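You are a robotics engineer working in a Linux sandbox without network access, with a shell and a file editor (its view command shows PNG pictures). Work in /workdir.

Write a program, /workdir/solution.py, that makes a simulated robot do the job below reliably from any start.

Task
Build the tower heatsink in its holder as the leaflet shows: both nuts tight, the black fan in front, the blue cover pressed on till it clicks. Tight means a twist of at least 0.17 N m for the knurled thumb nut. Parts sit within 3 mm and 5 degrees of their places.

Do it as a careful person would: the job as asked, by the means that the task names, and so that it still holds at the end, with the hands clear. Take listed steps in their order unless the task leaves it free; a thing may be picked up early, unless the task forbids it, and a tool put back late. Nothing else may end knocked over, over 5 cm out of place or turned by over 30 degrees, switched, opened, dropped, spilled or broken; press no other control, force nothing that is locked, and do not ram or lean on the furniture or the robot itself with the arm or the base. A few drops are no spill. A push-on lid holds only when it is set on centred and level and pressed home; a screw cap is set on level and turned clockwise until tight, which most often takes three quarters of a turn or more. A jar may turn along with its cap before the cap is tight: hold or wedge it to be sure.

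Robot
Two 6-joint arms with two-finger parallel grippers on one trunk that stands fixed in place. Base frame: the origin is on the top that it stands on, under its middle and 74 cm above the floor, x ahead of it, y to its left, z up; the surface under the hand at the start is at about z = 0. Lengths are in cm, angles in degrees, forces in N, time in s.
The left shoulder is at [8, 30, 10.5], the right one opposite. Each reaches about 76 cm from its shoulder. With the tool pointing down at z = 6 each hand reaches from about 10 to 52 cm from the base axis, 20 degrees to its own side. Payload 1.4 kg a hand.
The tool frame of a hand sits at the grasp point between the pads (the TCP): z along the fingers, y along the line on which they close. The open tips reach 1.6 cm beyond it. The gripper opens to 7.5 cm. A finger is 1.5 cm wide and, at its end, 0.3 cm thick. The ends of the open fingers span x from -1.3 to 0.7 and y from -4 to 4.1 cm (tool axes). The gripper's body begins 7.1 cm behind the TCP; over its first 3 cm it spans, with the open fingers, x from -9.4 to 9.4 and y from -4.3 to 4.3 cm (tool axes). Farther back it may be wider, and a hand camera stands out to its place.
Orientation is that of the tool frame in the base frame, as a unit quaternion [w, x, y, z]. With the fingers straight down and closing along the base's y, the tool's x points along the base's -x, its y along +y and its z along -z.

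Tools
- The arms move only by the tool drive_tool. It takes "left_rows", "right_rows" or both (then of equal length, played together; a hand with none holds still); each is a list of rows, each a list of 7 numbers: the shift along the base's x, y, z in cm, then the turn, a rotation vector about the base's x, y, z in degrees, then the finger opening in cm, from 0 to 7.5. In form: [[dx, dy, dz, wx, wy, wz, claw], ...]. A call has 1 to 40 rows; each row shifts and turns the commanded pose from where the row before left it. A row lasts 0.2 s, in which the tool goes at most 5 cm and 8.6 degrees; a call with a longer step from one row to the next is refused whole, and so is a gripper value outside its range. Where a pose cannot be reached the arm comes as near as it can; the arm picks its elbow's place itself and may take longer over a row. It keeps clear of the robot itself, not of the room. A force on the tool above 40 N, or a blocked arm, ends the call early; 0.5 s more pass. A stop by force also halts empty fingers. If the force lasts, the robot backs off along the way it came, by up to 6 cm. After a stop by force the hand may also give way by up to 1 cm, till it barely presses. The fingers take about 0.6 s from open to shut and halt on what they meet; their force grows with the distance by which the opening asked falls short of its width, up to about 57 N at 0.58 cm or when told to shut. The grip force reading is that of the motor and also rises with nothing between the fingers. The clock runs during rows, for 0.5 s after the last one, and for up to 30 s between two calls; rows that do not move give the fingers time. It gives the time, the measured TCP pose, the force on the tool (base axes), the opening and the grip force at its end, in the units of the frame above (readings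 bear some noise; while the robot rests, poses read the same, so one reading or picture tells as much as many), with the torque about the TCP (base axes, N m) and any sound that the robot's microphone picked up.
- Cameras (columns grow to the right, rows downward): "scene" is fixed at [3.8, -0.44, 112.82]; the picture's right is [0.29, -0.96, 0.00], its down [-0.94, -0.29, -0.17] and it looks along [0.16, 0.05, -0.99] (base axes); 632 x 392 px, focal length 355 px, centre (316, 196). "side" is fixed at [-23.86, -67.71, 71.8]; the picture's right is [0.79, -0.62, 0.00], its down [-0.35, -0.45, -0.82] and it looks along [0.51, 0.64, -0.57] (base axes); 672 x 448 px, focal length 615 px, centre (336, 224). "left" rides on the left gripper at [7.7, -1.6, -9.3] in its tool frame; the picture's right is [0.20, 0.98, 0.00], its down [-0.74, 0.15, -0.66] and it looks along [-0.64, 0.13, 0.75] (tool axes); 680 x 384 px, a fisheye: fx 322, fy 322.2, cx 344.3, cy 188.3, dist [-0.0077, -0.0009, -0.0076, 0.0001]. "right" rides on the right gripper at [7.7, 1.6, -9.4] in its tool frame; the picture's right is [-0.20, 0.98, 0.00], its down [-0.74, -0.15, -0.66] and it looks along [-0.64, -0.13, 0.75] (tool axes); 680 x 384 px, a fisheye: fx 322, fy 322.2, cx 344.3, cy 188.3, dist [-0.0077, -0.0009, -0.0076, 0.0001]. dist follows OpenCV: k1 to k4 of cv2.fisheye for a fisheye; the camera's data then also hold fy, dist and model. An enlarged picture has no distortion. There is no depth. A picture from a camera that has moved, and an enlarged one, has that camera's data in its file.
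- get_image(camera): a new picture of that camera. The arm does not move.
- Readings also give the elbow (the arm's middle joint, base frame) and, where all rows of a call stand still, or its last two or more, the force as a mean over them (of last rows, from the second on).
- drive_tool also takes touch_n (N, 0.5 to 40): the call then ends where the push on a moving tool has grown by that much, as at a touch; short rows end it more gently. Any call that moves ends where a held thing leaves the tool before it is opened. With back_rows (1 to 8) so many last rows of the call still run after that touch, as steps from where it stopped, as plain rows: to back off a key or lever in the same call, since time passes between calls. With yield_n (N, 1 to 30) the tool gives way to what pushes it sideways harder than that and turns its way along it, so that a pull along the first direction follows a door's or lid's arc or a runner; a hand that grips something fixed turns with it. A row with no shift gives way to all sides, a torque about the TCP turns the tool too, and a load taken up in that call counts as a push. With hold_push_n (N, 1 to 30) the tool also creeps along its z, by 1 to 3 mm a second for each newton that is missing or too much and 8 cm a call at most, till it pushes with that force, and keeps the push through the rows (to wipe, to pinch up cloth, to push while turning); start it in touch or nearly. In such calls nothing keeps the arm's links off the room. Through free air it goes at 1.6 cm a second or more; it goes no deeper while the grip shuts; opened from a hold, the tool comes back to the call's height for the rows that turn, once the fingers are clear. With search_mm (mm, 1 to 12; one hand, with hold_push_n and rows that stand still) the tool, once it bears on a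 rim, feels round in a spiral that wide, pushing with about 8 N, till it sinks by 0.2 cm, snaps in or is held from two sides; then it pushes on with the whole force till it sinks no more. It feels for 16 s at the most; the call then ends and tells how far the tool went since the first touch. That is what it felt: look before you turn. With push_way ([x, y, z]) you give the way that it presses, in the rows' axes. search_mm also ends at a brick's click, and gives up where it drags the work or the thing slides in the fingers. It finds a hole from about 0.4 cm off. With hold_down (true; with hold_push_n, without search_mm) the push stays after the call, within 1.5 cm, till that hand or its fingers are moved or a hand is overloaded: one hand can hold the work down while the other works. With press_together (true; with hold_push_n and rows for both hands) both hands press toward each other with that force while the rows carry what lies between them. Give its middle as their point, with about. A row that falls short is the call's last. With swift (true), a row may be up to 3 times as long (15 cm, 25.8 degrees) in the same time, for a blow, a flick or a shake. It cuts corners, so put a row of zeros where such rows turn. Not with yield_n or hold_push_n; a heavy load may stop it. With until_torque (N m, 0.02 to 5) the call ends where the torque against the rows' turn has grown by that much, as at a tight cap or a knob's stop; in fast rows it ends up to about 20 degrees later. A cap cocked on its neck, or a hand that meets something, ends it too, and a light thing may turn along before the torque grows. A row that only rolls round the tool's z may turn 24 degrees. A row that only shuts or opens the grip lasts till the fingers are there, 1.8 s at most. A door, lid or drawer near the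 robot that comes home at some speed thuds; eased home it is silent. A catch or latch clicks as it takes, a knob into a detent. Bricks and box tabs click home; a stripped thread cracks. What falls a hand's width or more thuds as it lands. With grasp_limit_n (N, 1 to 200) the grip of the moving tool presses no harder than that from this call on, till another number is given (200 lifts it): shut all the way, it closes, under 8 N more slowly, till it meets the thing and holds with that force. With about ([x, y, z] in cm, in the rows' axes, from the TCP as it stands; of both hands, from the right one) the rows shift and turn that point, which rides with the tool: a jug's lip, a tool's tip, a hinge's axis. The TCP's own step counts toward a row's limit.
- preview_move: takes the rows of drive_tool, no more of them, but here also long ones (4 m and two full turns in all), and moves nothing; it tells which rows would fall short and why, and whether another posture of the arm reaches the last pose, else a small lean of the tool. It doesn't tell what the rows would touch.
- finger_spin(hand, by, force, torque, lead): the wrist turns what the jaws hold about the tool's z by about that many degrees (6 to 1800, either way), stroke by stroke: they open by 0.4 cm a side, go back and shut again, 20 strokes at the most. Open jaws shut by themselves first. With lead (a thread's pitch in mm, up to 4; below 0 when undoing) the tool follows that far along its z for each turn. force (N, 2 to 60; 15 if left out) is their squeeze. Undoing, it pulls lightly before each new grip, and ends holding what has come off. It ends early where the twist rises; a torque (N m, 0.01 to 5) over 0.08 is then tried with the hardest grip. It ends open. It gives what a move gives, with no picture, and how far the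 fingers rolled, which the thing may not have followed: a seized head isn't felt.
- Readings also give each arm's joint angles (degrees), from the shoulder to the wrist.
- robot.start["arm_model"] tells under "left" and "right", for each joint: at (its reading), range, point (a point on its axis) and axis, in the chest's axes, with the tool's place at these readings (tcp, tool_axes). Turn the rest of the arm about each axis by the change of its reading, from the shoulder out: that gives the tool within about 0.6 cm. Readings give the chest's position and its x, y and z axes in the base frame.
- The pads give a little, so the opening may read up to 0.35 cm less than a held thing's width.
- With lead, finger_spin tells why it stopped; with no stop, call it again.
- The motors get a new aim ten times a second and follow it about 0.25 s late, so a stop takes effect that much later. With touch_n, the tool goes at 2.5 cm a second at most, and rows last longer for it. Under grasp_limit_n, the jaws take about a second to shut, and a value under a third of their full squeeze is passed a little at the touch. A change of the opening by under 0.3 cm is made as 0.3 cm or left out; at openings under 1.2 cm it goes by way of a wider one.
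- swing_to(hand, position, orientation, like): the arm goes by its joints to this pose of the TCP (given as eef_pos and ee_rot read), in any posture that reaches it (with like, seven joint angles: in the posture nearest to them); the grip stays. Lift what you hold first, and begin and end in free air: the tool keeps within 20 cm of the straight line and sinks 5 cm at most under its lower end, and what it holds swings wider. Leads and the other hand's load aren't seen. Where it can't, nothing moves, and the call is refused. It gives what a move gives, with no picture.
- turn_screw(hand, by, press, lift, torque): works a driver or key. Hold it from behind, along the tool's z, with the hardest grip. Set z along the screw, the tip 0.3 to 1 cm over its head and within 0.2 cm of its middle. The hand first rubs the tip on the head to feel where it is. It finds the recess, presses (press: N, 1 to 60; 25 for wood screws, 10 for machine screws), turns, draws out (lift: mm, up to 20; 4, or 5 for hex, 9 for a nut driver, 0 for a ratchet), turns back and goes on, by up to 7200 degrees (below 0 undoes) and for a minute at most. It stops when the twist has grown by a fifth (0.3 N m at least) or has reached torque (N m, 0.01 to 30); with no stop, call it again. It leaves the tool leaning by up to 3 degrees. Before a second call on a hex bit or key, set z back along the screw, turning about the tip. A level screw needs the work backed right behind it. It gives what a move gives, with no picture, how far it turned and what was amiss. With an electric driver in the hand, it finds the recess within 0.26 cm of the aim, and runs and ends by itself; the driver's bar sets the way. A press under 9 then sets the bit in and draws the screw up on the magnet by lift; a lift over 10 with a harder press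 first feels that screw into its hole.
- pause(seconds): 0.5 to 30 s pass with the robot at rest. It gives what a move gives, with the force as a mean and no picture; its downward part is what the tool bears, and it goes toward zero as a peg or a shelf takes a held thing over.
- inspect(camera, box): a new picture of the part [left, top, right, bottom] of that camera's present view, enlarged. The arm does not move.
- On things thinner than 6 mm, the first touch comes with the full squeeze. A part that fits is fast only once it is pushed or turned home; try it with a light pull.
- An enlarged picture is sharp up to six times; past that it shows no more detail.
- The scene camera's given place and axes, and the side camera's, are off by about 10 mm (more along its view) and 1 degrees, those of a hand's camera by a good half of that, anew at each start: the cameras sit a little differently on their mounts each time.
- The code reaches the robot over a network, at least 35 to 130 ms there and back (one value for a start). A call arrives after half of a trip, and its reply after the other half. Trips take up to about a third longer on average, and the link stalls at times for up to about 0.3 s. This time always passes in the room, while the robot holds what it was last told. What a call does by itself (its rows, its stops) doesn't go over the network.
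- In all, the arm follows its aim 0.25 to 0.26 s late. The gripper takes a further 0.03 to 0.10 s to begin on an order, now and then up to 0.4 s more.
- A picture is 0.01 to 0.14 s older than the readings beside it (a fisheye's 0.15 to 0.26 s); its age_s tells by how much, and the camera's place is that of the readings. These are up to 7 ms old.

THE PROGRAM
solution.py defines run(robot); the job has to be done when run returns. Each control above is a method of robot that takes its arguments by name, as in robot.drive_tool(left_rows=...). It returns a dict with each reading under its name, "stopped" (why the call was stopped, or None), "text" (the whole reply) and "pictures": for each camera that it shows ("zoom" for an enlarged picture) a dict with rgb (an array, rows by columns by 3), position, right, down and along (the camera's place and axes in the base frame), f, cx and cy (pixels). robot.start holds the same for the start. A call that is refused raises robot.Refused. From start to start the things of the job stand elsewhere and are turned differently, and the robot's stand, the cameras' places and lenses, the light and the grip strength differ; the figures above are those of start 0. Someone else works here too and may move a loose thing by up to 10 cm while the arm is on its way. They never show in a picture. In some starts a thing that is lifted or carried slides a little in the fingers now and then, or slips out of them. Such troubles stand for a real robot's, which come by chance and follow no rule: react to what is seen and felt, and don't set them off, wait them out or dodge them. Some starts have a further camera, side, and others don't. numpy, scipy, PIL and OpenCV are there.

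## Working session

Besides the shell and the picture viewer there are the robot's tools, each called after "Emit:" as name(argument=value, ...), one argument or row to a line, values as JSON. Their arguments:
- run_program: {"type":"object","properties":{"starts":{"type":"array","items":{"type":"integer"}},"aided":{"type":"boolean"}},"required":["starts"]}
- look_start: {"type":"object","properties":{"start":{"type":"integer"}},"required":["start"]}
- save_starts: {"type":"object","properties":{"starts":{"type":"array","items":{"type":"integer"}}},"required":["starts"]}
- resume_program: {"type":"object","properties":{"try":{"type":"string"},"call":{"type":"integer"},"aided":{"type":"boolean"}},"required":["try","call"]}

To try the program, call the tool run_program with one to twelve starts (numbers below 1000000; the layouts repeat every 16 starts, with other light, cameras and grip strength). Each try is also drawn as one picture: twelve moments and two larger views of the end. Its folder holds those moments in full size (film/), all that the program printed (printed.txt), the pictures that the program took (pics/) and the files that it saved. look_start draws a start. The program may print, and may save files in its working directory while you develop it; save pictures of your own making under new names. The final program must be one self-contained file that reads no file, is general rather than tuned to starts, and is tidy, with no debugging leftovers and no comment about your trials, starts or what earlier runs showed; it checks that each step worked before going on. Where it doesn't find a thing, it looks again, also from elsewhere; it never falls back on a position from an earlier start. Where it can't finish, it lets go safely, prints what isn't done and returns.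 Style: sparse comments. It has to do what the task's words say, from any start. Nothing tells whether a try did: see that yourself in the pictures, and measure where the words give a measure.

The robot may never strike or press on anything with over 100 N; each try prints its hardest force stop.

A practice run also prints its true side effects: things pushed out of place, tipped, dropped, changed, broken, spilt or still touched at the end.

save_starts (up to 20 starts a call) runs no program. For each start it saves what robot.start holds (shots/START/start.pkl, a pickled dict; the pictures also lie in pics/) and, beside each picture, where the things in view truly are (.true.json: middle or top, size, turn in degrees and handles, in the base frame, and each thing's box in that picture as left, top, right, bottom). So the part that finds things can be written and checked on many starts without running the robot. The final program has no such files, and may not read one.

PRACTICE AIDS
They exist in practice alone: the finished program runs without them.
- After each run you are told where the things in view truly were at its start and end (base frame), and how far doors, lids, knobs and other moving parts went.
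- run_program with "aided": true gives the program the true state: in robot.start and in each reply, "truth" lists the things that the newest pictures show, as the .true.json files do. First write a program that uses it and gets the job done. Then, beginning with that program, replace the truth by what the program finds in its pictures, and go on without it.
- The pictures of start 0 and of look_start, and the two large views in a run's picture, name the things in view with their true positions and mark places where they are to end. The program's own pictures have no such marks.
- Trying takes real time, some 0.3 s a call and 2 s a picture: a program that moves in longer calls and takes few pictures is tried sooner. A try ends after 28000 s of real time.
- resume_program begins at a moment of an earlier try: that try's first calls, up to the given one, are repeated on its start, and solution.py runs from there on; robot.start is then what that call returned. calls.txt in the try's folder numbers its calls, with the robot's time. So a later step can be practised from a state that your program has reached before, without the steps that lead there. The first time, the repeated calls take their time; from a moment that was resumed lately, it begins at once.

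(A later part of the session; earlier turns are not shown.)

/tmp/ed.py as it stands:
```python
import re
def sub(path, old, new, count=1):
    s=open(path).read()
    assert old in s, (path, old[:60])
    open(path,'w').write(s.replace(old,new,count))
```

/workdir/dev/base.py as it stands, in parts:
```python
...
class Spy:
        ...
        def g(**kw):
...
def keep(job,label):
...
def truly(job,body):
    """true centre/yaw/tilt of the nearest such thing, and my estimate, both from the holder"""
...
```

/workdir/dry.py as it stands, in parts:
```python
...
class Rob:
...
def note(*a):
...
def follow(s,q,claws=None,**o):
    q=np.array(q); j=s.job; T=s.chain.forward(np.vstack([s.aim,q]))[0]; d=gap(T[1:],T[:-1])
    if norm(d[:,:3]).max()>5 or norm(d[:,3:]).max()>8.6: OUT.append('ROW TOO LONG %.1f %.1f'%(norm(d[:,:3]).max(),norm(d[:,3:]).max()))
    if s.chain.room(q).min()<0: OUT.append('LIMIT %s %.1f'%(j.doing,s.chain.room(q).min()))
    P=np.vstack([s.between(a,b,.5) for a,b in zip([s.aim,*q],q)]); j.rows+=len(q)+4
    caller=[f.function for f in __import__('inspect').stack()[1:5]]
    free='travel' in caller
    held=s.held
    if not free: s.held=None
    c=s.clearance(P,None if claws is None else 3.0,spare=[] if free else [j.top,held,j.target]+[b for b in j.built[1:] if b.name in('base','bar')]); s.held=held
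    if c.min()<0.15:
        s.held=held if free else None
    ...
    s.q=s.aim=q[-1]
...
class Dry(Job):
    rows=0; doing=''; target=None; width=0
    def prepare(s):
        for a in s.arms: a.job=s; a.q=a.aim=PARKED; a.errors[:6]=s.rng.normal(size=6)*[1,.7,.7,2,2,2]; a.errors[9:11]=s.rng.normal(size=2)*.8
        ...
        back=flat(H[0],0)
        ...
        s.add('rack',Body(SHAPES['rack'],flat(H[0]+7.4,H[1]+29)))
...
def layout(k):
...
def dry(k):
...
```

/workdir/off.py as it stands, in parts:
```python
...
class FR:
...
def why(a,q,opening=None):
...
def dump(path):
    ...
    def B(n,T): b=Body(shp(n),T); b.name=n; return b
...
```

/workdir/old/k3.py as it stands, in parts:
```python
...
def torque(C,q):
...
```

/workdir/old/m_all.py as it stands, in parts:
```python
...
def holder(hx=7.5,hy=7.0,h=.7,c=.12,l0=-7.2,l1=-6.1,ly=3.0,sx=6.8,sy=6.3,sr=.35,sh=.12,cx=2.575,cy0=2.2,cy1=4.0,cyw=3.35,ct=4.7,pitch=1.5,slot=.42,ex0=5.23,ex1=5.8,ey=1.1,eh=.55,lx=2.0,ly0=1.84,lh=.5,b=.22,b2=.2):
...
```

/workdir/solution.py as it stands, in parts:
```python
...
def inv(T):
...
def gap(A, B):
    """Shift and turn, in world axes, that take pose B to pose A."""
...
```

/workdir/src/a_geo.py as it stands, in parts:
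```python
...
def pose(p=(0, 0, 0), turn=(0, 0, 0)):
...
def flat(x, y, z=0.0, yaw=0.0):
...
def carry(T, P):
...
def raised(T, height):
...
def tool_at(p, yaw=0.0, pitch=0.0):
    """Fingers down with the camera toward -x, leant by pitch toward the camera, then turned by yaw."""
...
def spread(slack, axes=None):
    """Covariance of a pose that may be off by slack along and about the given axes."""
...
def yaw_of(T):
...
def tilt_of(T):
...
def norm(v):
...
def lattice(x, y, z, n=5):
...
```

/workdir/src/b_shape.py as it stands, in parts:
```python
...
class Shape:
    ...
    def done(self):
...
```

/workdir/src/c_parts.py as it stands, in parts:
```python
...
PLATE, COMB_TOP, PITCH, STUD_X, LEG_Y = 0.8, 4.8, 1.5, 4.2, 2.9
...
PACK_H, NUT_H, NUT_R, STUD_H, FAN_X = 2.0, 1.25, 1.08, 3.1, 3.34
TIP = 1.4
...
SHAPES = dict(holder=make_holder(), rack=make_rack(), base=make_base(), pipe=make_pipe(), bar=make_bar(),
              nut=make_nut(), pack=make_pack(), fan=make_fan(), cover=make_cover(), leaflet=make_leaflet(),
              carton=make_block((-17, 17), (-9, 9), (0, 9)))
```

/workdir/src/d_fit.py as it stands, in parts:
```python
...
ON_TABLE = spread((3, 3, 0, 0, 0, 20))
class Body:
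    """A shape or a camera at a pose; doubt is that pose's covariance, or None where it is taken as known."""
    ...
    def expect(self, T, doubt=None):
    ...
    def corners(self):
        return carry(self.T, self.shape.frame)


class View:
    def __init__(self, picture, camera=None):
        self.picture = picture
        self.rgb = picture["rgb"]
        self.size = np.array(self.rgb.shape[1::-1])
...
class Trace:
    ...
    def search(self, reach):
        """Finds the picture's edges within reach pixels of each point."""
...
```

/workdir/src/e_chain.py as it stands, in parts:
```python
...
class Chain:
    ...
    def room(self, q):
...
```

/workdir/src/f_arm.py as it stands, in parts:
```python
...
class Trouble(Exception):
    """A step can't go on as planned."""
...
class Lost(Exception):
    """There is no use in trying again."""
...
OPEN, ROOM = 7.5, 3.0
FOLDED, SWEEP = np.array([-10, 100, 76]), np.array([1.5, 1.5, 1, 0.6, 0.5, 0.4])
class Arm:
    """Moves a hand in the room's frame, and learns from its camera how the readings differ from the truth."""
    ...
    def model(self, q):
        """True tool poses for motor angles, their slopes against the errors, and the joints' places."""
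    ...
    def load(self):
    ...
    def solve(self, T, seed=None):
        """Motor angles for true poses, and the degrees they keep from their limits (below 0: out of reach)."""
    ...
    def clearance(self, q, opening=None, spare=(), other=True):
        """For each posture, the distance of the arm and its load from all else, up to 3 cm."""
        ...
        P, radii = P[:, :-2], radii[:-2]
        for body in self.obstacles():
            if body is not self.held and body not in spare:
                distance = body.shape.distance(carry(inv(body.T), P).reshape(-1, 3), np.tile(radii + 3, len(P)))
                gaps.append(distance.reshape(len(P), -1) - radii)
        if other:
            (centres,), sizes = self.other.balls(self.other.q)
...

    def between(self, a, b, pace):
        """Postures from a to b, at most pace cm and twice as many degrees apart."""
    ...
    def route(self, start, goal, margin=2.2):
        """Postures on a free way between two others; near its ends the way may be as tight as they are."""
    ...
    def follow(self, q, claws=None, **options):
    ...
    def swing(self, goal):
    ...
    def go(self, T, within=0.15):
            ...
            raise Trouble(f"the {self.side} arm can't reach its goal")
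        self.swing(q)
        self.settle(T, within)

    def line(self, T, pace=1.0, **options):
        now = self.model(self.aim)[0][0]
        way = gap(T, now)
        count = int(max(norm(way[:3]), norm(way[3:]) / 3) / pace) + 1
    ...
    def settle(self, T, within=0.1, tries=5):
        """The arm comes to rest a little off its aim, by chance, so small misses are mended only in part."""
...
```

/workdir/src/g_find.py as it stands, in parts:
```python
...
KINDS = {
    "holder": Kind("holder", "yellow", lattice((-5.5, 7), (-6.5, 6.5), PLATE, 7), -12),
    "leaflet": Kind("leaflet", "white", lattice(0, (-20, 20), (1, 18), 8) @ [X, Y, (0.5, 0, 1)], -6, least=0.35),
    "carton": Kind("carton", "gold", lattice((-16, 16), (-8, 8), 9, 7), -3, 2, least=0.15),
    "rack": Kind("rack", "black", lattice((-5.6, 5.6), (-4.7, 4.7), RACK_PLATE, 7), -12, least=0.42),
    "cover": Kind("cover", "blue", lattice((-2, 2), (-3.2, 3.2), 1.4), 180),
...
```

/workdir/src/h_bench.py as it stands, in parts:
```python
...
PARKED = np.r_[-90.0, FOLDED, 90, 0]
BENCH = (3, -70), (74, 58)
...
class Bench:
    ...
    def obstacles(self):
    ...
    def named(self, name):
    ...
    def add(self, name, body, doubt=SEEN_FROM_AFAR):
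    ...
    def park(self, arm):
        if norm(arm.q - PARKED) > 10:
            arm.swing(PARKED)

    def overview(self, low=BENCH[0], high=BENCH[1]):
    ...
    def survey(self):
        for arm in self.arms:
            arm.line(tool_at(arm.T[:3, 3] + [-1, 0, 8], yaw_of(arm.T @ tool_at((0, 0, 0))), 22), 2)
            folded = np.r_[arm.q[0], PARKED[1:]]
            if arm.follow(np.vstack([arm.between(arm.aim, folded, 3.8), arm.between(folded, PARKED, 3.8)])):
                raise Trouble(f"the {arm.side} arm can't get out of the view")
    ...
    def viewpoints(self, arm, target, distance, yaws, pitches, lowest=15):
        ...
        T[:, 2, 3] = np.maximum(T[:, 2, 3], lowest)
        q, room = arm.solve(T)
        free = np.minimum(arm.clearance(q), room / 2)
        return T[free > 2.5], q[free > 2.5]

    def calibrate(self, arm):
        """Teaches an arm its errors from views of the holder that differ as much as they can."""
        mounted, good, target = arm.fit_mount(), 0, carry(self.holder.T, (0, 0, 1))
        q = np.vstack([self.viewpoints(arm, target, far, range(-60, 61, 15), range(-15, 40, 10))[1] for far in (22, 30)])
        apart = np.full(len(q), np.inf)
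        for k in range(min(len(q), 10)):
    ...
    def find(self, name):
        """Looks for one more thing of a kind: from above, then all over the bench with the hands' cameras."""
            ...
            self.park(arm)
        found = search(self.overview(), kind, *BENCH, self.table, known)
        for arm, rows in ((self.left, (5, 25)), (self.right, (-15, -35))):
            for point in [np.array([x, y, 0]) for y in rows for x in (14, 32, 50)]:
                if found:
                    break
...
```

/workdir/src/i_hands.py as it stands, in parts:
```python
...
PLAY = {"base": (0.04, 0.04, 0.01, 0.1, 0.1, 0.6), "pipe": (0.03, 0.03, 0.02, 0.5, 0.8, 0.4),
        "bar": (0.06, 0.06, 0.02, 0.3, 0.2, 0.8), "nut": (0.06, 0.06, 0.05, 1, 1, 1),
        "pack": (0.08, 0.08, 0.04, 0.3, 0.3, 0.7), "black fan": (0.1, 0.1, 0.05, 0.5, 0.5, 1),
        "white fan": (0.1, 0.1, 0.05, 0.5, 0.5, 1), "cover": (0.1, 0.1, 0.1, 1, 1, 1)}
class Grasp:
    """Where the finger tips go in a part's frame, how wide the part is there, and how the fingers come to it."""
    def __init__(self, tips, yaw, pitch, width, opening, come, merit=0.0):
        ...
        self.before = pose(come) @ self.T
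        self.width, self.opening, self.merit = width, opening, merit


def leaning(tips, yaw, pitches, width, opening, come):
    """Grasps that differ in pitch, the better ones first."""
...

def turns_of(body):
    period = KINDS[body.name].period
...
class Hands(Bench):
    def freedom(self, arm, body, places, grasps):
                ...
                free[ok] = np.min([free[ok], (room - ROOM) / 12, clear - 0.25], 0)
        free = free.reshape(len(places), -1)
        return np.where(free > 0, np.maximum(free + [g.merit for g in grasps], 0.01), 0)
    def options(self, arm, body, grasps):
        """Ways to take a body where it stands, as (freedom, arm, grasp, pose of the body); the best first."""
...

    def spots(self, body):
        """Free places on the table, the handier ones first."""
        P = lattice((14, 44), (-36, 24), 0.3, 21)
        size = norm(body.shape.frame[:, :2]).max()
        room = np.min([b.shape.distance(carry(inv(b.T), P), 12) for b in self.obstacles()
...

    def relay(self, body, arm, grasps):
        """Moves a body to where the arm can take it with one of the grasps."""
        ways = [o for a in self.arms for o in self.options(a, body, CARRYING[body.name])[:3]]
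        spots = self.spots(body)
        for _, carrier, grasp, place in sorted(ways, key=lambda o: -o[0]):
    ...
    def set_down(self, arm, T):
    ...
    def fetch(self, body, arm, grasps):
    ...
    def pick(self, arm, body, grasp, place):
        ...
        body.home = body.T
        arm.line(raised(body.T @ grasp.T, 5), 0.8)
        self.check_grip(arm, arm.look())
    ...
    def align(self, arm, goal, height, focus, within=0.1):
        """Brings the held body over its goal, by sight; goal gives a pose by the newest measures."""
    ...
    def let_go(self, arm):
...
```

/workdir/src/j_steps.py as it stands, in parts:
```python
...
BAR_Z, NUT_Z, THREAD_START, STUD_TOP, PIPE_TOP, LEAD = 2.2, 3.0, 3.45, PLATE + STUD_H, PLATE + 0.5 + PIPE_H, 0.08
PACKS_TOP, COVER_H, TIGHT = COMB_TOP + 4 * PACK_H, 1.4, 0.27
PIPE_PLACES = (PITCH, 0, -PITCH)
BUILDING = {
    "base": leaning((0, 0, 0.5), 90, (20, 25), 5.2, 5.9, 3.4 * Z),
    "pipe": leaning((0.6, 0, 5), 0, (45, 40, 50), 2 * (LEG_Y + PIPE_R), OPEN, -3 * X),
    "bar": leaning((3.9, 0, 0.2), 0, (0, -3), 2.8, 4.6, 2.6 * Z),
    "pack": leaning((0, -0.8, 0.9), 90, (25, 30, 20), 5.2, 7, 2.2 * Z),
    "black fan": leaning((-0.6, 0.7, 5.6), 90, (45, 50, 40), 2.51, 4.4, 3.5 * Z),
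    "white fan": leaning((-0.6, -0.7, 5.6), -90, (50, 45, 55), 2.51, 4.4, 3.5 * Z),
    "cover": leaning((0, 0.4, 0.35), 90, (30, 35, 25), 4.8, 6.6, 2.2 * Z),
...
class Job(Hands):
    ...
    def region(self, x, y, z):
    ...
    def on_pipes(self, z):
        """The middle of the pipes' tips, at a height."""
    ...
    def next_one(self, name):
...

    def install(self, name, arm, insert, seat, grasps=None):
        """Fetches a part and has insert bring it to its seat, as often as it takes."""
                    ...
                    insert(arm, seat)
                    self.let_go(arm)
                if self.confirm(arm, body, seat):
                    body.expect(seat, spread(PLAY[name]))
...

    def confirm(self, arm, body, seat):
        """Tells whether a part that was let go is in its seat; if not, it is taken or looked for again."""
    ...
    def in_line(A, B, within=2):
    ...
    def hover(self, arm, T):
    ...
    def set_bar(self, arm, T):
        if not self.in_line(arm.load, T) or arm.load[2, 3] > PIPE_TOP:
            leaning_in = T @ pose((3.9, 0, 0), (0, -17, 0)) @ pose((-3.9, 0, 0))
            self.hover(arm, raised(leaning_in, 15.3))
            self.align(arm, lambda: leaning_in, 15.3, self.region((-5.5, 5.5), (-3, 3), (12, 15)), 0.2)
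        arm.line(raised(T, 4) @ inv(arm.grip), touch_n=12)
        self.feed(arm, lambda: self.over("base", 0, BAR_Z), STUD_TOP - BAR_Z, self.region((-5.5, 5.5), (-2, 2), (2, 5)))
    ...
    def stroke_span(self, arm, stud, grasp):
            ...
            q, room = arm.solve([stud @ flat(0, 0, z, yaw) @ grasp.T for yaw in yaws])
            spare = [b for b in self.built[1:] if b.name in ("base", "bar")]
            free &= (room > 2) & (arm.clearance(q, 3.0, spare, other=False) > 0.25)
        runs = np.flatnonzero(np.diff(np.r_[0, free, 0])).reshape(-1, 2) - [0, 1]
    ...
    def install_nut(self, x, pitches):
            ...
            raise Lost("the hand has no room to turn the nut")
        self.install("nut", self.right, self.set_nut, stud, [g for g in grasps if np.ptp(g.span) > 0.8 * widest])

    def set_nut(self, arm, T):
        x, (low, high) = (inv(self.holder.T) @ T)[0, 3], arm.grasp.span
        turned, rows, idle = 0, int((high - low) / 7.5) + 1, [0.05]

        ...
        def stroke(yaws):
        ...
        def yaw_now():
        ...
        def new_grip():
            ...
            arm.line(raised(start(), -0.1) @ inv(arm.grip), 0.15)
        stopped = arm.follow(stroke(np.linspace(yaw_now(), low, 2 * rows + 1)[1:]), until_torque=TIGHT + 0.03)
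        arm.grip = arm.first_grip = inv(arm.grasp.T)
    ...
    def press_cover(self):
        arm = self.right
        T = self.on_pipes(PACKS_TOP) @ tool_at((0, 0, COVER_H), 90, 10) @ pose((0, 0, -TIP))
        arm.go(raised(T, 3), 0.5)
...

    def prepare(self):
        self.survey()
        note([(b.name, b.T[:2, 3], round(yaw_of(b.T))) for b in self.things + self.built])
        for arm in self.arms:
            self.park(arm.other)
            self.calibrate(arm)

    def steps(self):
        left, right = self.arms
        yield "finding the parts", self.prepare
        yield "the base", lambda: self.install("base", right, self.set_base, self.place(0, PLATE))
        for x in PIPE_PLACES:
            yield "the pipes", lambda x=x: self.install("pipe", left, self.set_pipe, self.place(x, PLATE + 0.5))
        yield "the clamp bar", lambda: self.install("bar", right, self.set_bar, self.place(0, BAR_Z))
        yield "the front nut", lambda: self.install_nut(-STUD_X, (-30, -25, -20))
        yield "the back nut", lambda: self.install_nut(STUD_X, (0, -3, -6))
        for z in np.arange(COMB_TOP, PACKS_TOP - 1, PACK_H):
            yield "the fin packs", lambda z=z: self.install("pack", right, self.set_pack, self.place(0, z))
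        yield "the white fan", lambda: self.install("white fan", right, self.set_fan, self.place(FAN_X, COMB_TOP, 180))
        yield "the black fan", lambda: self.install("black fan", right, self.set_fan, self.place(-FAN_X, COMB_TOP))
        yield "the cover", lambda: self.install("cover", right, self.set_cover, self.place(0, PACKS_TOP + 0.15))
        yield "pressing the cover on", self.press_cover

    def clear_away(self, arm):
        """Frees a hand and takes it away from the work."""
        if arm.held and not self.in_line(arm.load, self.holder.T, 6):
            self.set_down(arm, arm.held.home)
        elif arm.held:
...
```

```bash
cd /workdir; python3 - <<'EOF'
exec(open('/workdir/ed.py').read())
# ---- grasps
s=open('src/i_hands.py').read()
i=s.index('def leaning('); k=s.index('def turns_of(')
s=s[:i]+'''def leaning(tips, yaw, pitches, width, opening, come, merit=0.0):
    """Grasps that differ in pitch; the first is the best."""
    return [Grasp(tips, yaw, pitch, width, opening, come, merit - 0.005 * abs(pitch - pitches[0])) for pitch in pitches]


def any_lean(tips, yaw, width, opening, height, merit=0.0):
    return leaning(tips, yaw, (20, *range(-20, 20, 5), *range(25, 51, 5)), width, opening, height * Z, merit)


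def shifted(tips, way, *details):
    """Grasps at the middle of two faces, and less good ones to both sides of it."""
    return [g for k in (0, -1, 1) for g in any_lean(np.add(tips, k * way), *details, -0.3 * abs(k))]


CARRYING = {
    "base": shifted((0, 0, 0.2), 1.5 * X, 0, 3.58, 5.4, 2.5) + any_lean((0, 0, 0.5), 90, 5.2, 5.9, 3.4, -0.2),
    "bar": shifted((0, 0, 0.2), 3 * X, 0, 2.8, 4.6, 2.6) + any_lean((0, 0, 0.95), 90, 4.4, 6, 2, -0.3),
    "nut": any_lean((0, 0, 0.2), 0, 2 * NUT_R, 3.8, 2.2),
    "pack": shifted((0, 0, 0.3), 2 * Y, 90, 5.2, 7, 2.7),
    "cover": shifted((0, 0, 0.2), 1.8 * Y, 90, 4.8, 6.6, 2.3),
}
CARRYING["black fan"] = CARRYING["white fan"] = [
    g for yaw in (90, -90) for g in shifted((-0.6, 0, 5.6), 1.8 * Y, yaw, 2.51, 4.4, 3.5)]
LIFT = {name: 5 if name == "pipe" else 3.5 for name in PLAY}


'''+s[k:]
i=s.index('        q, room = arm.solve(T)\n        free = np.minimum(room - ROOM'); k=s.index('        free = free.reshape(len(places), -1)')
s=s[:i]+'''        q, room = arm.solve(T)
        free, openings = np.minimum(room - ROOM, 12) / 12, np.tile([g.opening for g in grasps], len(places))
        for opening, poses in itertools.product(set(openings), (T, before, raised(T, LIFT[body.name]))):
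            ok = (free > 0) & (openings == opening)
            if ok.any():
                q[ok], room = arm.solve(poses[ok], q[ok])
                clear = arm.clearance(q[ok], opening, [body, self.top], other=False)
                free[ok] = np.min([free[ok], (room - ROOM) / 12, clear - 0.25], 0)
'''+s[k:]
s=s.replace('''    def spots(self, body):
        """Free places on the table, the handier ones first."""
        P = lattice((14, 44), (-36, 24), 0.3, 21)
''','''    def spots(self, body, away):
        """Free places on the table that lie at least so far away from the holder, the handier ones first."""
        P = lattice((14, 44), (-42, 30), 0.3, 23)
        P = P[norm(P - self.holder.T[:3, 3]) > away]
''')
s=s.replace('def relay(self, body, arm, grasps):','def relay(self, body, arm, grasps, away=0):').replace('spots = self.spots(body)','spots = self.spots(body, away)')
s=s.replace("arm.line(raised(body.T @ grasp.T, 5), 0.8)","arm.line(raised(body.T @ grasp.T, LIFT[body.name]), 0.8)")
open('src/i_hands.py','w').write(s)

sub('src/f_arm.py','''        for body in self.obstacles():
            if body is not self.held and body not in spare:
                distance = body.shape.distance(carry(inv(body.T), P).reshape(-1, 3), np.tile(radii + 3, len(P)))
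                gaps.append(distance.reshape(len(P), -1) - radii)
''','''        gaps += [body.gaps(P, radii) for body in self.obstacles() if body is not self.held and body not in spare]
''')
sub('src/d_fit.py','''        return carry(self.T, self.shape.frame)
''','''        return carry(self.T, self.shape.frame)

    def gaps(self, centres, radii):
        """How far rows of balls keep from the body."""
        distance = self.shape.distance(carry(inv(self.T), centres).reshape(-1, 3), np.tile(radii + 3, len(centres)))
        return distance.reshape(len(centres), -1) - radii
''')
sub('src/f_arm.py','''        self.swing(q)
        self.settle(T, within)
''','''        self.swing(q)
        self.settle(T, within)
        if norm(gap(T, self.T)[:3]) > within + 0.7:
            self.aim = self.q
            raise Trouble(f"the {self.side} arm is held up")
''')

# ---- steps
s=open('src/j_steps.py').read()
i=s.index('    def install(self'); k=s.index('    def confirm(')
s=s[:i]+'''    def make_room(self, arm, tools):
        """Moves fans away that stand where the hand has to work."""
        balls = arm.balls(arm.solve(tools)[0], 5.0)
        for fan in self.named("black fan") + self.named("white fan"):
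            for _ in range(3):
                if fan.gaps(*balls).min() < 0.8:
                    self.relay(fan, self.right, BUILDING[fan.name], away=22)

    def install(self, name, arm, insert, seat, height, grasps=None):
        """Fetches a part and has insert bring it down to its seat from that height, as often as it takes."""
        grasps, body, reason = grasps or BUILDING[name], self.next_one(name), "it doesn't sit in its place"
        rooms = [arm.solve([raised(seat, z) @ g.T for z in (0, height)])[1].min() for g in grasps]
        grasps = [g for g, room in zip(grasps, rooms) if room >= min(max(rooms), 7) or name == "nut"]
        for _ in range(8):
            try:
                for hand in self.arms:
                    if hand.held and (hand is not arm or hand.grasp not in grasps):
                        self.set_down(hand, hand.held.home)
                if body in self.things:
                    if seat[2, 3] < COMB_TOP:
                        self.make_room(arm, [seat @ flat(0, 0, z, yaw) @ g.T for g in grasps for z in (0, height)
                                             for yaw in np.linspace(*g.span, 6)])
                    self.fetch(body, arm, grasps)
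                    keep(self, 'held%d' % len(self.built))
                if arm.held:
                    insert(arm, seat)
                    self.let_go(arm)
                if self.confirm(arm, body, seat):
                    body.expect(seat, spread(PLAY[name]))
                    self.built.append(body)
                    return
            except Trouble as trouble:
                note('TROUBLE', trouble)
                reason = trouble
                if isinstance(trouble, Dropped):
                    self.after_slip(seat)
        raise Lost(reason)

    def after_slip(self, seat):
        (arm,) = [a for a in self.arms if a.held]
        body = self.let_go(arm)
        note('slipped at', body.T[:3, 3])
        if not self.in_line(body.T, seat, 4):
            T = body.home if self.in_line(body.T, body.home) else flat(*body.T[:2, 3], 0, yaw_of(body.T))
            self.add(body.name, body).expect(T, ON_TABLE)

'''+s[k:]
s=s.replace('''    "base": leaning((0, 0, 0.5), 90, (20, 25), 5.2, 5.9, 3.4 * Z),''','''    "base": leaning((0, 0, 0.5), -90, (25, 20), 5.2, 5.9, 3.4 * Z),''')
s=s.replace('''(0, -3), 2.8, 4.6, 2.6 * Z),''','''(0,), 2.8, 4.6, 2.6 * Z),''')
s=s.replace('''(25, 30, 20), 5.2, 7, 2.2 * Z),''','''(25, 20, 30, 35), 5.2, 7, 2.2 * Z),''')
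s=s.replace('''(45, 50, 40), 2.51''','''(45, 40, 50, 55), 2.51''').replace('''(50, 45, 55), 2.51''','''(50, 40, 45, 55), 2.51''')
s=s.replace('''            leaning_in = T @ pose((3.9, 0, 0), (0, -17, 0)) @ pose((-3.9, 0, 0))
            self.hover(arm, raised(leaning_in, 15.3))
            self.align(arm, lambda: leaning_in, 15.3, self.region((-5.5, 5.5), (-3, 3), (12, 15)), 0.2)
''','''            # The wrist can't hold the bar level above the pipes, so its front end leads.
            for lean in range(17, 30, 3):
                top = T @ pose((3.9, 0, 12.6 + 0.16 * lean), (0, -lean, 0)) @ pose((-3.9, 0, 0))
                if arm.solve(top @ inv(arm.grip))[1][0] > 6:
                    break
            self.hover(arm, top)
            self.align(arm, lambda: top, 0, self.region((-5.5, 5.5), (-3, 3), (12, 15)), 0.2)
''')
s=s.replace('''            spare = [b for b in self.built[1:] if b.name in ("base", "bar")]
''','''            spare = [b for b in self.built + self.things if b.name in ("base", "bar", "black fan", "white fan")]
''')
s=s.replace('''        self.install("nut", self.right, self.set_nut, stud, [g for g in grasps if np.ptp(g.span) > 0.8 * widest])''','''        self.install("nut", self.right, self.set_nut, stud, 1.2, [g for g in grasps if np.ptp(g.span) > 0.8 * widest])''')
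i=s.index('        stopped = arm.follow(stroke(np.linspace(yaw_now(), low, 2 * rows'); k=s.index('        self.let_go(arm)\n        raise Lost("the nut')
s=s[:i]+'''        snug = arm.follow(stroke(np.linspace(yaw_now(), low, 2 * rows + 1)[1:]), until_torque=SNUG)
        arm.grip = arm.first_grip = inv(arm.grasp.T)
        while turned < 3600:
            q, claws = new_grip()
            if snug:
                arm.follow(q, claws)
                peak = 0
                for yaw in np.arange(high - 3, low - 1, -3):
                    arm.follow(stroke([yaw]))
                    peak = max(peak, arm.torque[2] - np.median(idle))
                    note('tighten', turned, yaw, yaw_now(), arm.torque, np.median(idle), arm.opening, truly(self, arm.held)[:40])
                    if peak > TIGHT and turned > 1500:
                        return
                # At the limit of their grip the fingers slide round the nut.
                snug, slides = peak > SNUG, slides + 1 if peak > 0.7 * TIGHT else 0
                if slides >= 3:
                    return
            else:
                q = np.vstack([q, stroke(np.linspace(high, low, rows + 1)[1:])])
                snug = arm.follow(q, claws + [0.0] * rows, until_torque=SNUG) or arm.torque[2] > np.median(idle) + SNUG
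                idle += [] if snug else [arm.torque[2]]
                note('stroke', turned, yaw_now(), arm.torque, arm.force, arm.opening, truly(self, arm.held)[:40])
            turned += high - low
'''+s[k:]
s=s.replace('turned, rows, idle = 0, int((high - low) / 7.5) + 1, [0.05]','turned, slides, rows, idle = 0, 0, int((high - low) / 7.5) + 1, [0.05]')
s=s.replace('PACKS_TOP, COVER_H, TIGHT = COMB_TOP + 4 * PACK_H, 1.4, 0.27','PACKS_TOP, COVER_H, SNUG, TIGHT = COMB_TOP + 4 * PACK_H, 1.4, 0.14, 0.27')
s=s.replace('''        T = self.on_pipes(PACKS_TOP) @ tool_at((0, 0, COVER_H), 90, 10) @ pose((0, 0, -TIP))''','''        T = self.on_pipes(PACKS_TOP) @ Grasp((0, 0, COVER_H), 45, 18, 0, 0, Z).T''')
i=s.index('    def prepare('); k=s.index('    def clear_away(')
s=s[:i]+'''    def prepare(self):
        self.survey()
        note([(b.name, b.T[:2, 3], round(yaw_of(b.T))) for b in self.things + self.built])
        for arm in self.arms:
            self.park(arm.other)
            self.calibrate(arm)
        for name in CARRYING:
            while len(self.named(name)) < KINDS[name].count:
                self.add(name, self.find(name))

    def steps(self):
        left, right, place = self.left, self.right, self.place
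        yield "finding the parts", self.prepare
        yield "the base", lambda: self.install("base", left, self.set_base, place(0, PLATE), 5.2)
        for x in PIPE_PLACES:
            yield "the pipes", lambda x=x: self.install("pipe", left, self.set_pipe, place(x, PLATE + 0.5), 4.3)
        yield "the clamp bar", lambda: self.install("bar", right, self.set_bar, place(0, BAR_Z), 4)
        yield "the front nut", lambda: self.install_nut(-STUD_X, (-30, -25, -20))
        yield "the back nut", lambda: self.install_nut(STUD_X, (0, -3, -6))
        for z in np.arange(COMB_TOP, PACKS_TOP - 1, PACK_H):
            yield "the fin packs", lambda z=z: self.install("pack", right, self.set_pack, place(0, z), PIPE_TOP + 1.1 - z)
        yield "the white fan", lambda: self.install("white fan", right, self.set_fan, place(FAN_X, COMB_TOP, 180), 9.8)
        yield "the black fan", lambda: self.install("black fan", right, self.set_fan, place(-FAN_X, COMB_TOP), 9.8)
        yield "the cover", lambda: self.install("cover", right, self.set_cover, place(0, PACKS_TOP + 0.15), 2)
        yield "pressing the cover on", self.press_cover

'''+s[k:]
open('src/j_steps.py','w').write(s)
sub('src/i_hands.py','''        self.width, self.opening, self.merit = width, opening, merit
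''','''        self.width, self.opening, self.merit, self.span = width, opening, merit, (0, 0)
''')
sub('src/h_bench.py','''        for arm in self.arms:
            self.park(arm)
        found = search(self.overview(), kind, *BENCH, self.table, known)
''','''        found = search(self.overview(), kind, *BENCH, self.table, known)
        if not found and any([self.park(arm) for arm in self.arms]):
            found = search(self.overview(), kind, *BENCH, self.table, known)
''')
sub('src/h_bench.py','''        if norm(arm.q - PARKED) > 10:
            arm.swing(PARKED)
''','''        """Tells whether the arm had to move."""
        out = norm(arm.q - PARKED) > 10
        if out:
            arm.swing(PARKED)
        return out
''')
sub('dry.py',"""    c=s.clearance(P,None if claws is None else 3.0,spare=[] if free else [j.top,held,j.target]""","""    c=s.clearance(P,None if claws is None else 3.0,spare=[] if free else [j.top,held,j.target]+[j.holder]*(j.doing=='base')""")
EOF
cat > dd.sh <<'EOF'
#!/bin/sh
# dd.sh A B : two dry runs in parallel
cd /workdir; export OMP_NUM_THREADS=1 OPENBLAS_NUM_THREADS=1
python3 dry.py "$1" > /tmp/a.txt 2>&1 & python3 dry.py "$2" > /tmp/b.txt 2>&1; wait; cat /tmp/a.txt /tmp/b.txt | sed 's/Not done.*//; s/The heatsink is built./ok/' | awk '/^==/{printf "\n%s",$0;next} /^   cpu/{printf "%s",$0;next} {printf "\n%s",$0}'
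EOF
chmod +x dd.sh; ./dd.sh "range(0,6)" "range(6,12)"
```

```text
== 0 ok   cpu 70 rows 3315 relays ['bar', 'pack', 'white', 'cover'] spans [64, 68]
== 1 Stopped: the left arm finds no free way.    cpu 88 rows 0 relays ['base', 'base', 'base', 'base', 'base', 'base', 'base', 'base'] spans []
     TROUBLE the left arm finds no free way
     GAVE UP the left arm finds no free way
== 2 ok   cpu 69 rows 3489 relays ['bar', 'pack', 'pack', 'white', 'cover'] spans [68, 68]
     TIGHT nut f2/line/let_go 0.04 [('pipe', 0.04, -248)]
== 3 Stopped: the right arm finds no free way.    cpu 80 rows 620 relays ['bar'] spans []
     TROUBLE the right arm finds no free way
     GAVE UP the right arm finds no free way
== 4 ok   cpu 60 rows 3033 relays ['bar', 'pack', 'pack', 'black'] spans [48, 68]
     TIGHT nut f2/line/let_go 0.04 [('pipe', 0.04, -248)]
== 5 Stopped: the right arm finds no free way.    cpu 88 rows 801 relays ['black', 'bar'] spans []
     TROUBLE the right arm finds no free way
     GAVE UP the right arm finds no free way
== 6 Stopped: no hand can take the white fan.    cpu 42 rows 2378 relays ['pack'] spans [50, 56]
     TROUBLE no hand can take the white fan
     GAVE UP no hand can take the white fan
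== 7 ok   cpu 60 rows 3240 relays ['bar', 'pack', 'white', 'black'] spans [54, 68]
     TIGHT nut f2/line/let_go 0.10 [('pipe', 0.1, -338)]
     TIGHT pack f2/travel/swing -0.02 [('pipe', -0.02, -374)]
== 8 Stopped: no hand can take the white fan.    cpu 42 rows 2198 relays ['bar'] spans [50, 56]
     TIGHT nut f2/line/let_go 0.04 [('pipe', 0.04, -248)]
     TROUBLE no hand can take the white fan
     GAVE UP no hand can take the white fan
== 9 ok   cpu 64 rows 3276 relays ['black', 'bar', 'pack', 'white', 'cover'] spans [50, 68]
     TIGHT nut f2/line/let_go 0.04 [('pipe', 0.04, -248)]
== 10 ok   cpu 68 rows 3152 relays ['pack', 'pack', 'white', 'black'] spans [52, 56]
== 11 ok   cpu 69 rows 3375 relays ['bar', 'pack', 'white', 'black', 'cover'] spans [52, 56]
```

```bash
cd /workdir; cat > d9.py <<'EOF'
__name__='x'; exec(open('/workdir/dry.py').read())
_r=Arm.route
class Stop(Exception): pass
def r2(s,a,b,m=2.2):
    try: return _r(s,a,b,m)
    except Trouble:
        print(s.side,getattr(s.held,'name',None),'from',a.round(),s.clearance(a),s.model(a)[0][0][:3,3],'to',b.round(),s.clearance(b),s.model(b)[0][0][:3,3],s.chain.room(b))
        for q in (a,b): print([(n,float(d),k) for n,d,k,*_ in why(s,q) if d<2])
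        print([f.function for f in __import__('inspect').stack()[1:9]]); pickle.dump((a,b),open('/tmp/ab%d.pkl'%K,'wb'))
        raise Stop
Arm.route=r2
_rel=Hands.relay
def rel(s,body,arm,grasps,away=0):
    try: return _rel(s,body,arm,grasps,away)
    except Trouble as e:
        if 'no hand' in str(e):
            print(body.name,body.T[:2,3],yaw_of(body.T),'ways',[len(s.options(a,body,CARRYING[body.name])) for a in s.arms],'spots',len(s.spots(body,away)))
            a=s.right
            for g in CARRYING[body.name][:15:2]+CARRYING[body.name][45:60:2]:
                o=[]
                for h in (0,3.5):
                    (q,),(r,)=a.solve(raised(body.T@g.T,h)); o.append((round(r),[(m[:4],float(round(d,1)),k) for m,d,k,*_ in why(a,q,4.4) if d<.5 and m not in(body.name,)][:2]))
                print(round(yaw_of(g.T@tool_at((0,0,0)))),round(180-tilt_of(g.T)),o)
            raise Stop
        raise
Hands.relay=rel
for K in eval(sys.argv[1]):
    try: dry(K)
    except Stop: pass
EOF
export OMP_NUM_THREADS=1 OPENBLAS_NUM_THREADS=1; (python3 d9.py "[1,3,5]" > /tmp/a.txt 2>&1 &  python3 d9.py "[6,8]" > /tmp/b.txt 2>&1; wait); cat /tmp/a.txt /tmp/b.txt
```

```text
== 1 left None from [-90. -10. 100.  76.  90.   0.] [3.] [ 5.25 55.02 17.89] to [  8.  58.  40.  52. 103.  21.] [1.65] [64.14 24.19  4.27] 36.266768325493345
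[]
[('rack', 1.95, -9), ('pipe', 1.65, -9), ('base', 1.66, -375)]
['route', 'r2', 'route', 'r2', 'swing', 'go', 'pick', 'relay']
== 3 right None from [-90. -10. 100.  76.  90.   0.] [3.] [  4.85 -54.32  17.18] to [  75.   32.   69.   78.   91. -104.] [3.] [20.84 10.1   8.71] 10.274339849861121
[]
[]
['route', 'r2', 'route', 'r2', 'swing', 'go', 'pick', 'fetch']
== 5 right None from [-90. -10. 100.  76.  90.   0.] [3.] [  7.28 -55.98  17.69] to [ 86.  32.  71.  79.  92. -96.] [3.] [12.66 10.1   8.71] 9.150248083448844
[]
[]
['route', 'r2', 'route', 'r2', 'swing', 'go', 'pick', 'fetch']
== 6 white fan [ 53.4 -37.2] -2.0 ways [0, 0] spots 285
90 20 [(-12, []), (-99, [])]
90 15 [(3, []), (-7, [])]
90 5 [(2, []), (-11, [])]
90 5 [(-2, []), (-99, [])]
90 15 [(-8, []), (-99, [])]
90 30 [(-99, []), (-99, [])]
90 40 [(-99, [('cart', -1.8, -9)]), (-99, [])]
90 50 [(-99, [('cart', -3.1, -9)]), (-99, [('cart', -1.8, -9)])]
-90 20 [(1, []), (-99, [])]
-90 15 [(-99, []), (-99, [])]
-90 5 [(-9, []), (-99, [])]
-90 5 [(-3, []), (-99, [])]
-90 15 [(0, []), (-99, [])]
-90 30 [(1, []), (-12, [])]
-90 40 [(1, []), (-11, [])]
-90 50 [(-2, [('leaf', -0.4, -9)]), (-14, [])]
== 8 white fan [ 50.7 -39.4] 169.00000000000003 ways [0, 0] spots 263
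90 20 [(2, []), (-10, [])]
90 15 [(1, []), (-13, [])]
90 5 [(3, []), (-10, [])]
90 5 [(4, []), (-9, [])]
90 15 [(3, []), (-10, [])]
90 30 [(0, [('leaf', 0.2, -9)]), (-14, [])]
90 40 [(-5, [('leaf', -1.0, -9)]), (-99, [])]
90 50 [(-12, [('leaf', -2.0, -9)]), (-99, [('leaf', -0.4, -9)])]
-90 20 [(1, []), (-14, [])]
-90 15 [(3, [('leaf', -0.1, -230)]), (-8, [])]
-90 5 [(4, []), (-7, [])]
-90 5 [(4, []), (-8, [])]
-90 15 [(2, []), (-11, [])]
-90 30 [(-3, []), (-99, [])]
-90 40 [(-10, [('cart', -1.3, -9)]), (-99, [])]
-90 50 [(-23, [('cart', -3.9, -9)]), (-99, [('cart', -0.9, -9)])]
```

```bash
cd /workdir; cat > d9.py <<'EOF'
__name__='x'; exec(open('/workdir/dry.py').read())
def mk(k):
    j=Dry(Rob()); j.rng=np.random.default_rng(k); j.H,j.parts,j.leaf=layout(k); j.prepare(); return j
j=mk(3); a=j.right; A,B=pickle.load(open('/tmp/ab3.pkl','rb'))
for x in (-1.5,0,1.5): b=Body(SHAPES['pipe'],j.place(x,1.3)); b.name='pipe'; j.built.append(b)
def show(a,p,q):
    Q=a.between(p,q,3); c=a.clearance(Q); k=c.argmin(); print(c.round(1)); print([(n,float(d),k,p.round()) for n,d,k,p,r in why(a,Q[k]) if d<2],Q[k].round())
show(a,A,B); F=np.r_[B[0],FOLDED,B[4:]]; show(a,A,F); show(a,F,B)
try: print(a.route(A,B))
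except Exception as e: print(e)
j=mk(1); a=j.left; A,B=pickle.load(open('/tmp/ab1.pkl','rb'))
show(a,A,B); F=np.r_[B[0],FOLDED,B[4:]]; show(a,A,F); show(a,F,B)
EOF
python3 d9.py
```

```text
[ 3.   3.   3.   3.   3.   3.   3.   3.   3.   3.   3.   3.   3.   3.   3.   3.   3.   3.   3.   3.   3.   3.   3.   3.   3.   3.   3.   3.   3.   3.   2.9  1.3  0.1 -0.2  0.4  1.5  1.2  2.4  3.
  3.   3.   3.   3.   3.   3. ]
[('pipe', -0.17, -206, array([ 35., -13.,  11.])), ('pipe', 0.75, -205, array([ 36., -14.,  11.]))] [ 35.  21.  76.  77.  90. -79.]
[3. 3. 3. 3. 3. 3. 3. 3. 3. 3. 3. 3. 3. 3. 3. 3. 3. 3. 3. 3. 3. 3. 3. 3. 3. 3. 3. 3. 3. 3. 3. 3. 3. 3. 3. 3. 3. 3. 3. 3. 3. 3. 3. 3.]
[] [-86. -10. 100.  76.  90.  -2.]
[3. 3. 3. 3. 3. 3. 3.]
[] [  75.   -4.   96.   76.   91. -104.]
[array([  75.25,    2.49,   90.65,   76.52,   90.57, -104.28]), array([  75.25,   31.65,   68.84,   77.73,   90.57, -104.28])]
[ 3.   3.   3.   3.   3.   3.   3.   3.   3.   3.   3.   3.   3.   3.   3.   3.   3.   3.   3.   3.   2.7  2.1  1.5  1.   0.4 -0.2 -0.8 -1.4 -2.  -2.5 -3.2 -2.4 -0.2  0.5  1.7]
[('carton', -3.24, -209, array([60., 39.,  6.])), ('wall', 1.67, -1, array([18., 31., 19.]))] [ -3.  50.  47.  55. 101.  18.]
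[3. 3. 3. 3. 3. 3. 3. 3. 3. 3. 3. 3. 3.]
[] [-82. -10. 100.  76.  91.   2.]
[3.  3.  3.  3.  2.5 1.7 1.7 3.  2.5 0.8 0.5 0.2 0.  1.7]
[('pipe', 0.05, -9, array([50., 19., 10.])), ('wall', 1.95, -1, array([18., 29., 18.]))] [  8.  53.  44.  53. 103.  21.]
```

```bash
cd /workdir; cat > d9.py <<'EOF'
__name__='x'; exec(open('/workdir/dry.py').read())
_r=Arm.route
class Stop(Exception): pass
def show(a,p,q):
    Q=a.between(p,q,3); c=a.clearance(Q); k=c.argmin(); print(c.round(1)); print([(n,float(d),k,p.round()) for n,d,k,p,r in why(a,Q[k]) if d<2],Q[k].round())
def r2(s,A,B,m=2.2):
    if m<2:
        a=s; print(a.other.q,a.other.held,a.held,a.opening); F=np.r_[B[0],FOLDED,B[4:]]; show(a,A,F); show(a,F,B); raise Stop
    return _r(s,A,B,m)
Arm.route=r2
try: dry(3)
except Stop: pass
EOF
python3 d9.py
```

```text
== 3 [-90. -10. 100.  76.  90.   0.] None None 4.6
[3. 3. 3. 3. 3. 3. 3. 3. 3. 3. 3. 3. 3. 3. 3. 3. 3. 3. 3. 3. 3. 3. 3. 3. 3. 3. 3. 3. 3. 3. 3. 3. 3. 3. 3. 3. 3. 3. 3. 3. 3. 3. 3. 3.]
[] [-86. -10. 100.  76.  90.  -2.]
[3. 3. 3. 3. 3. 3. 3.]
[] [  75.   -4.   96.   76.   91. -104.]
```

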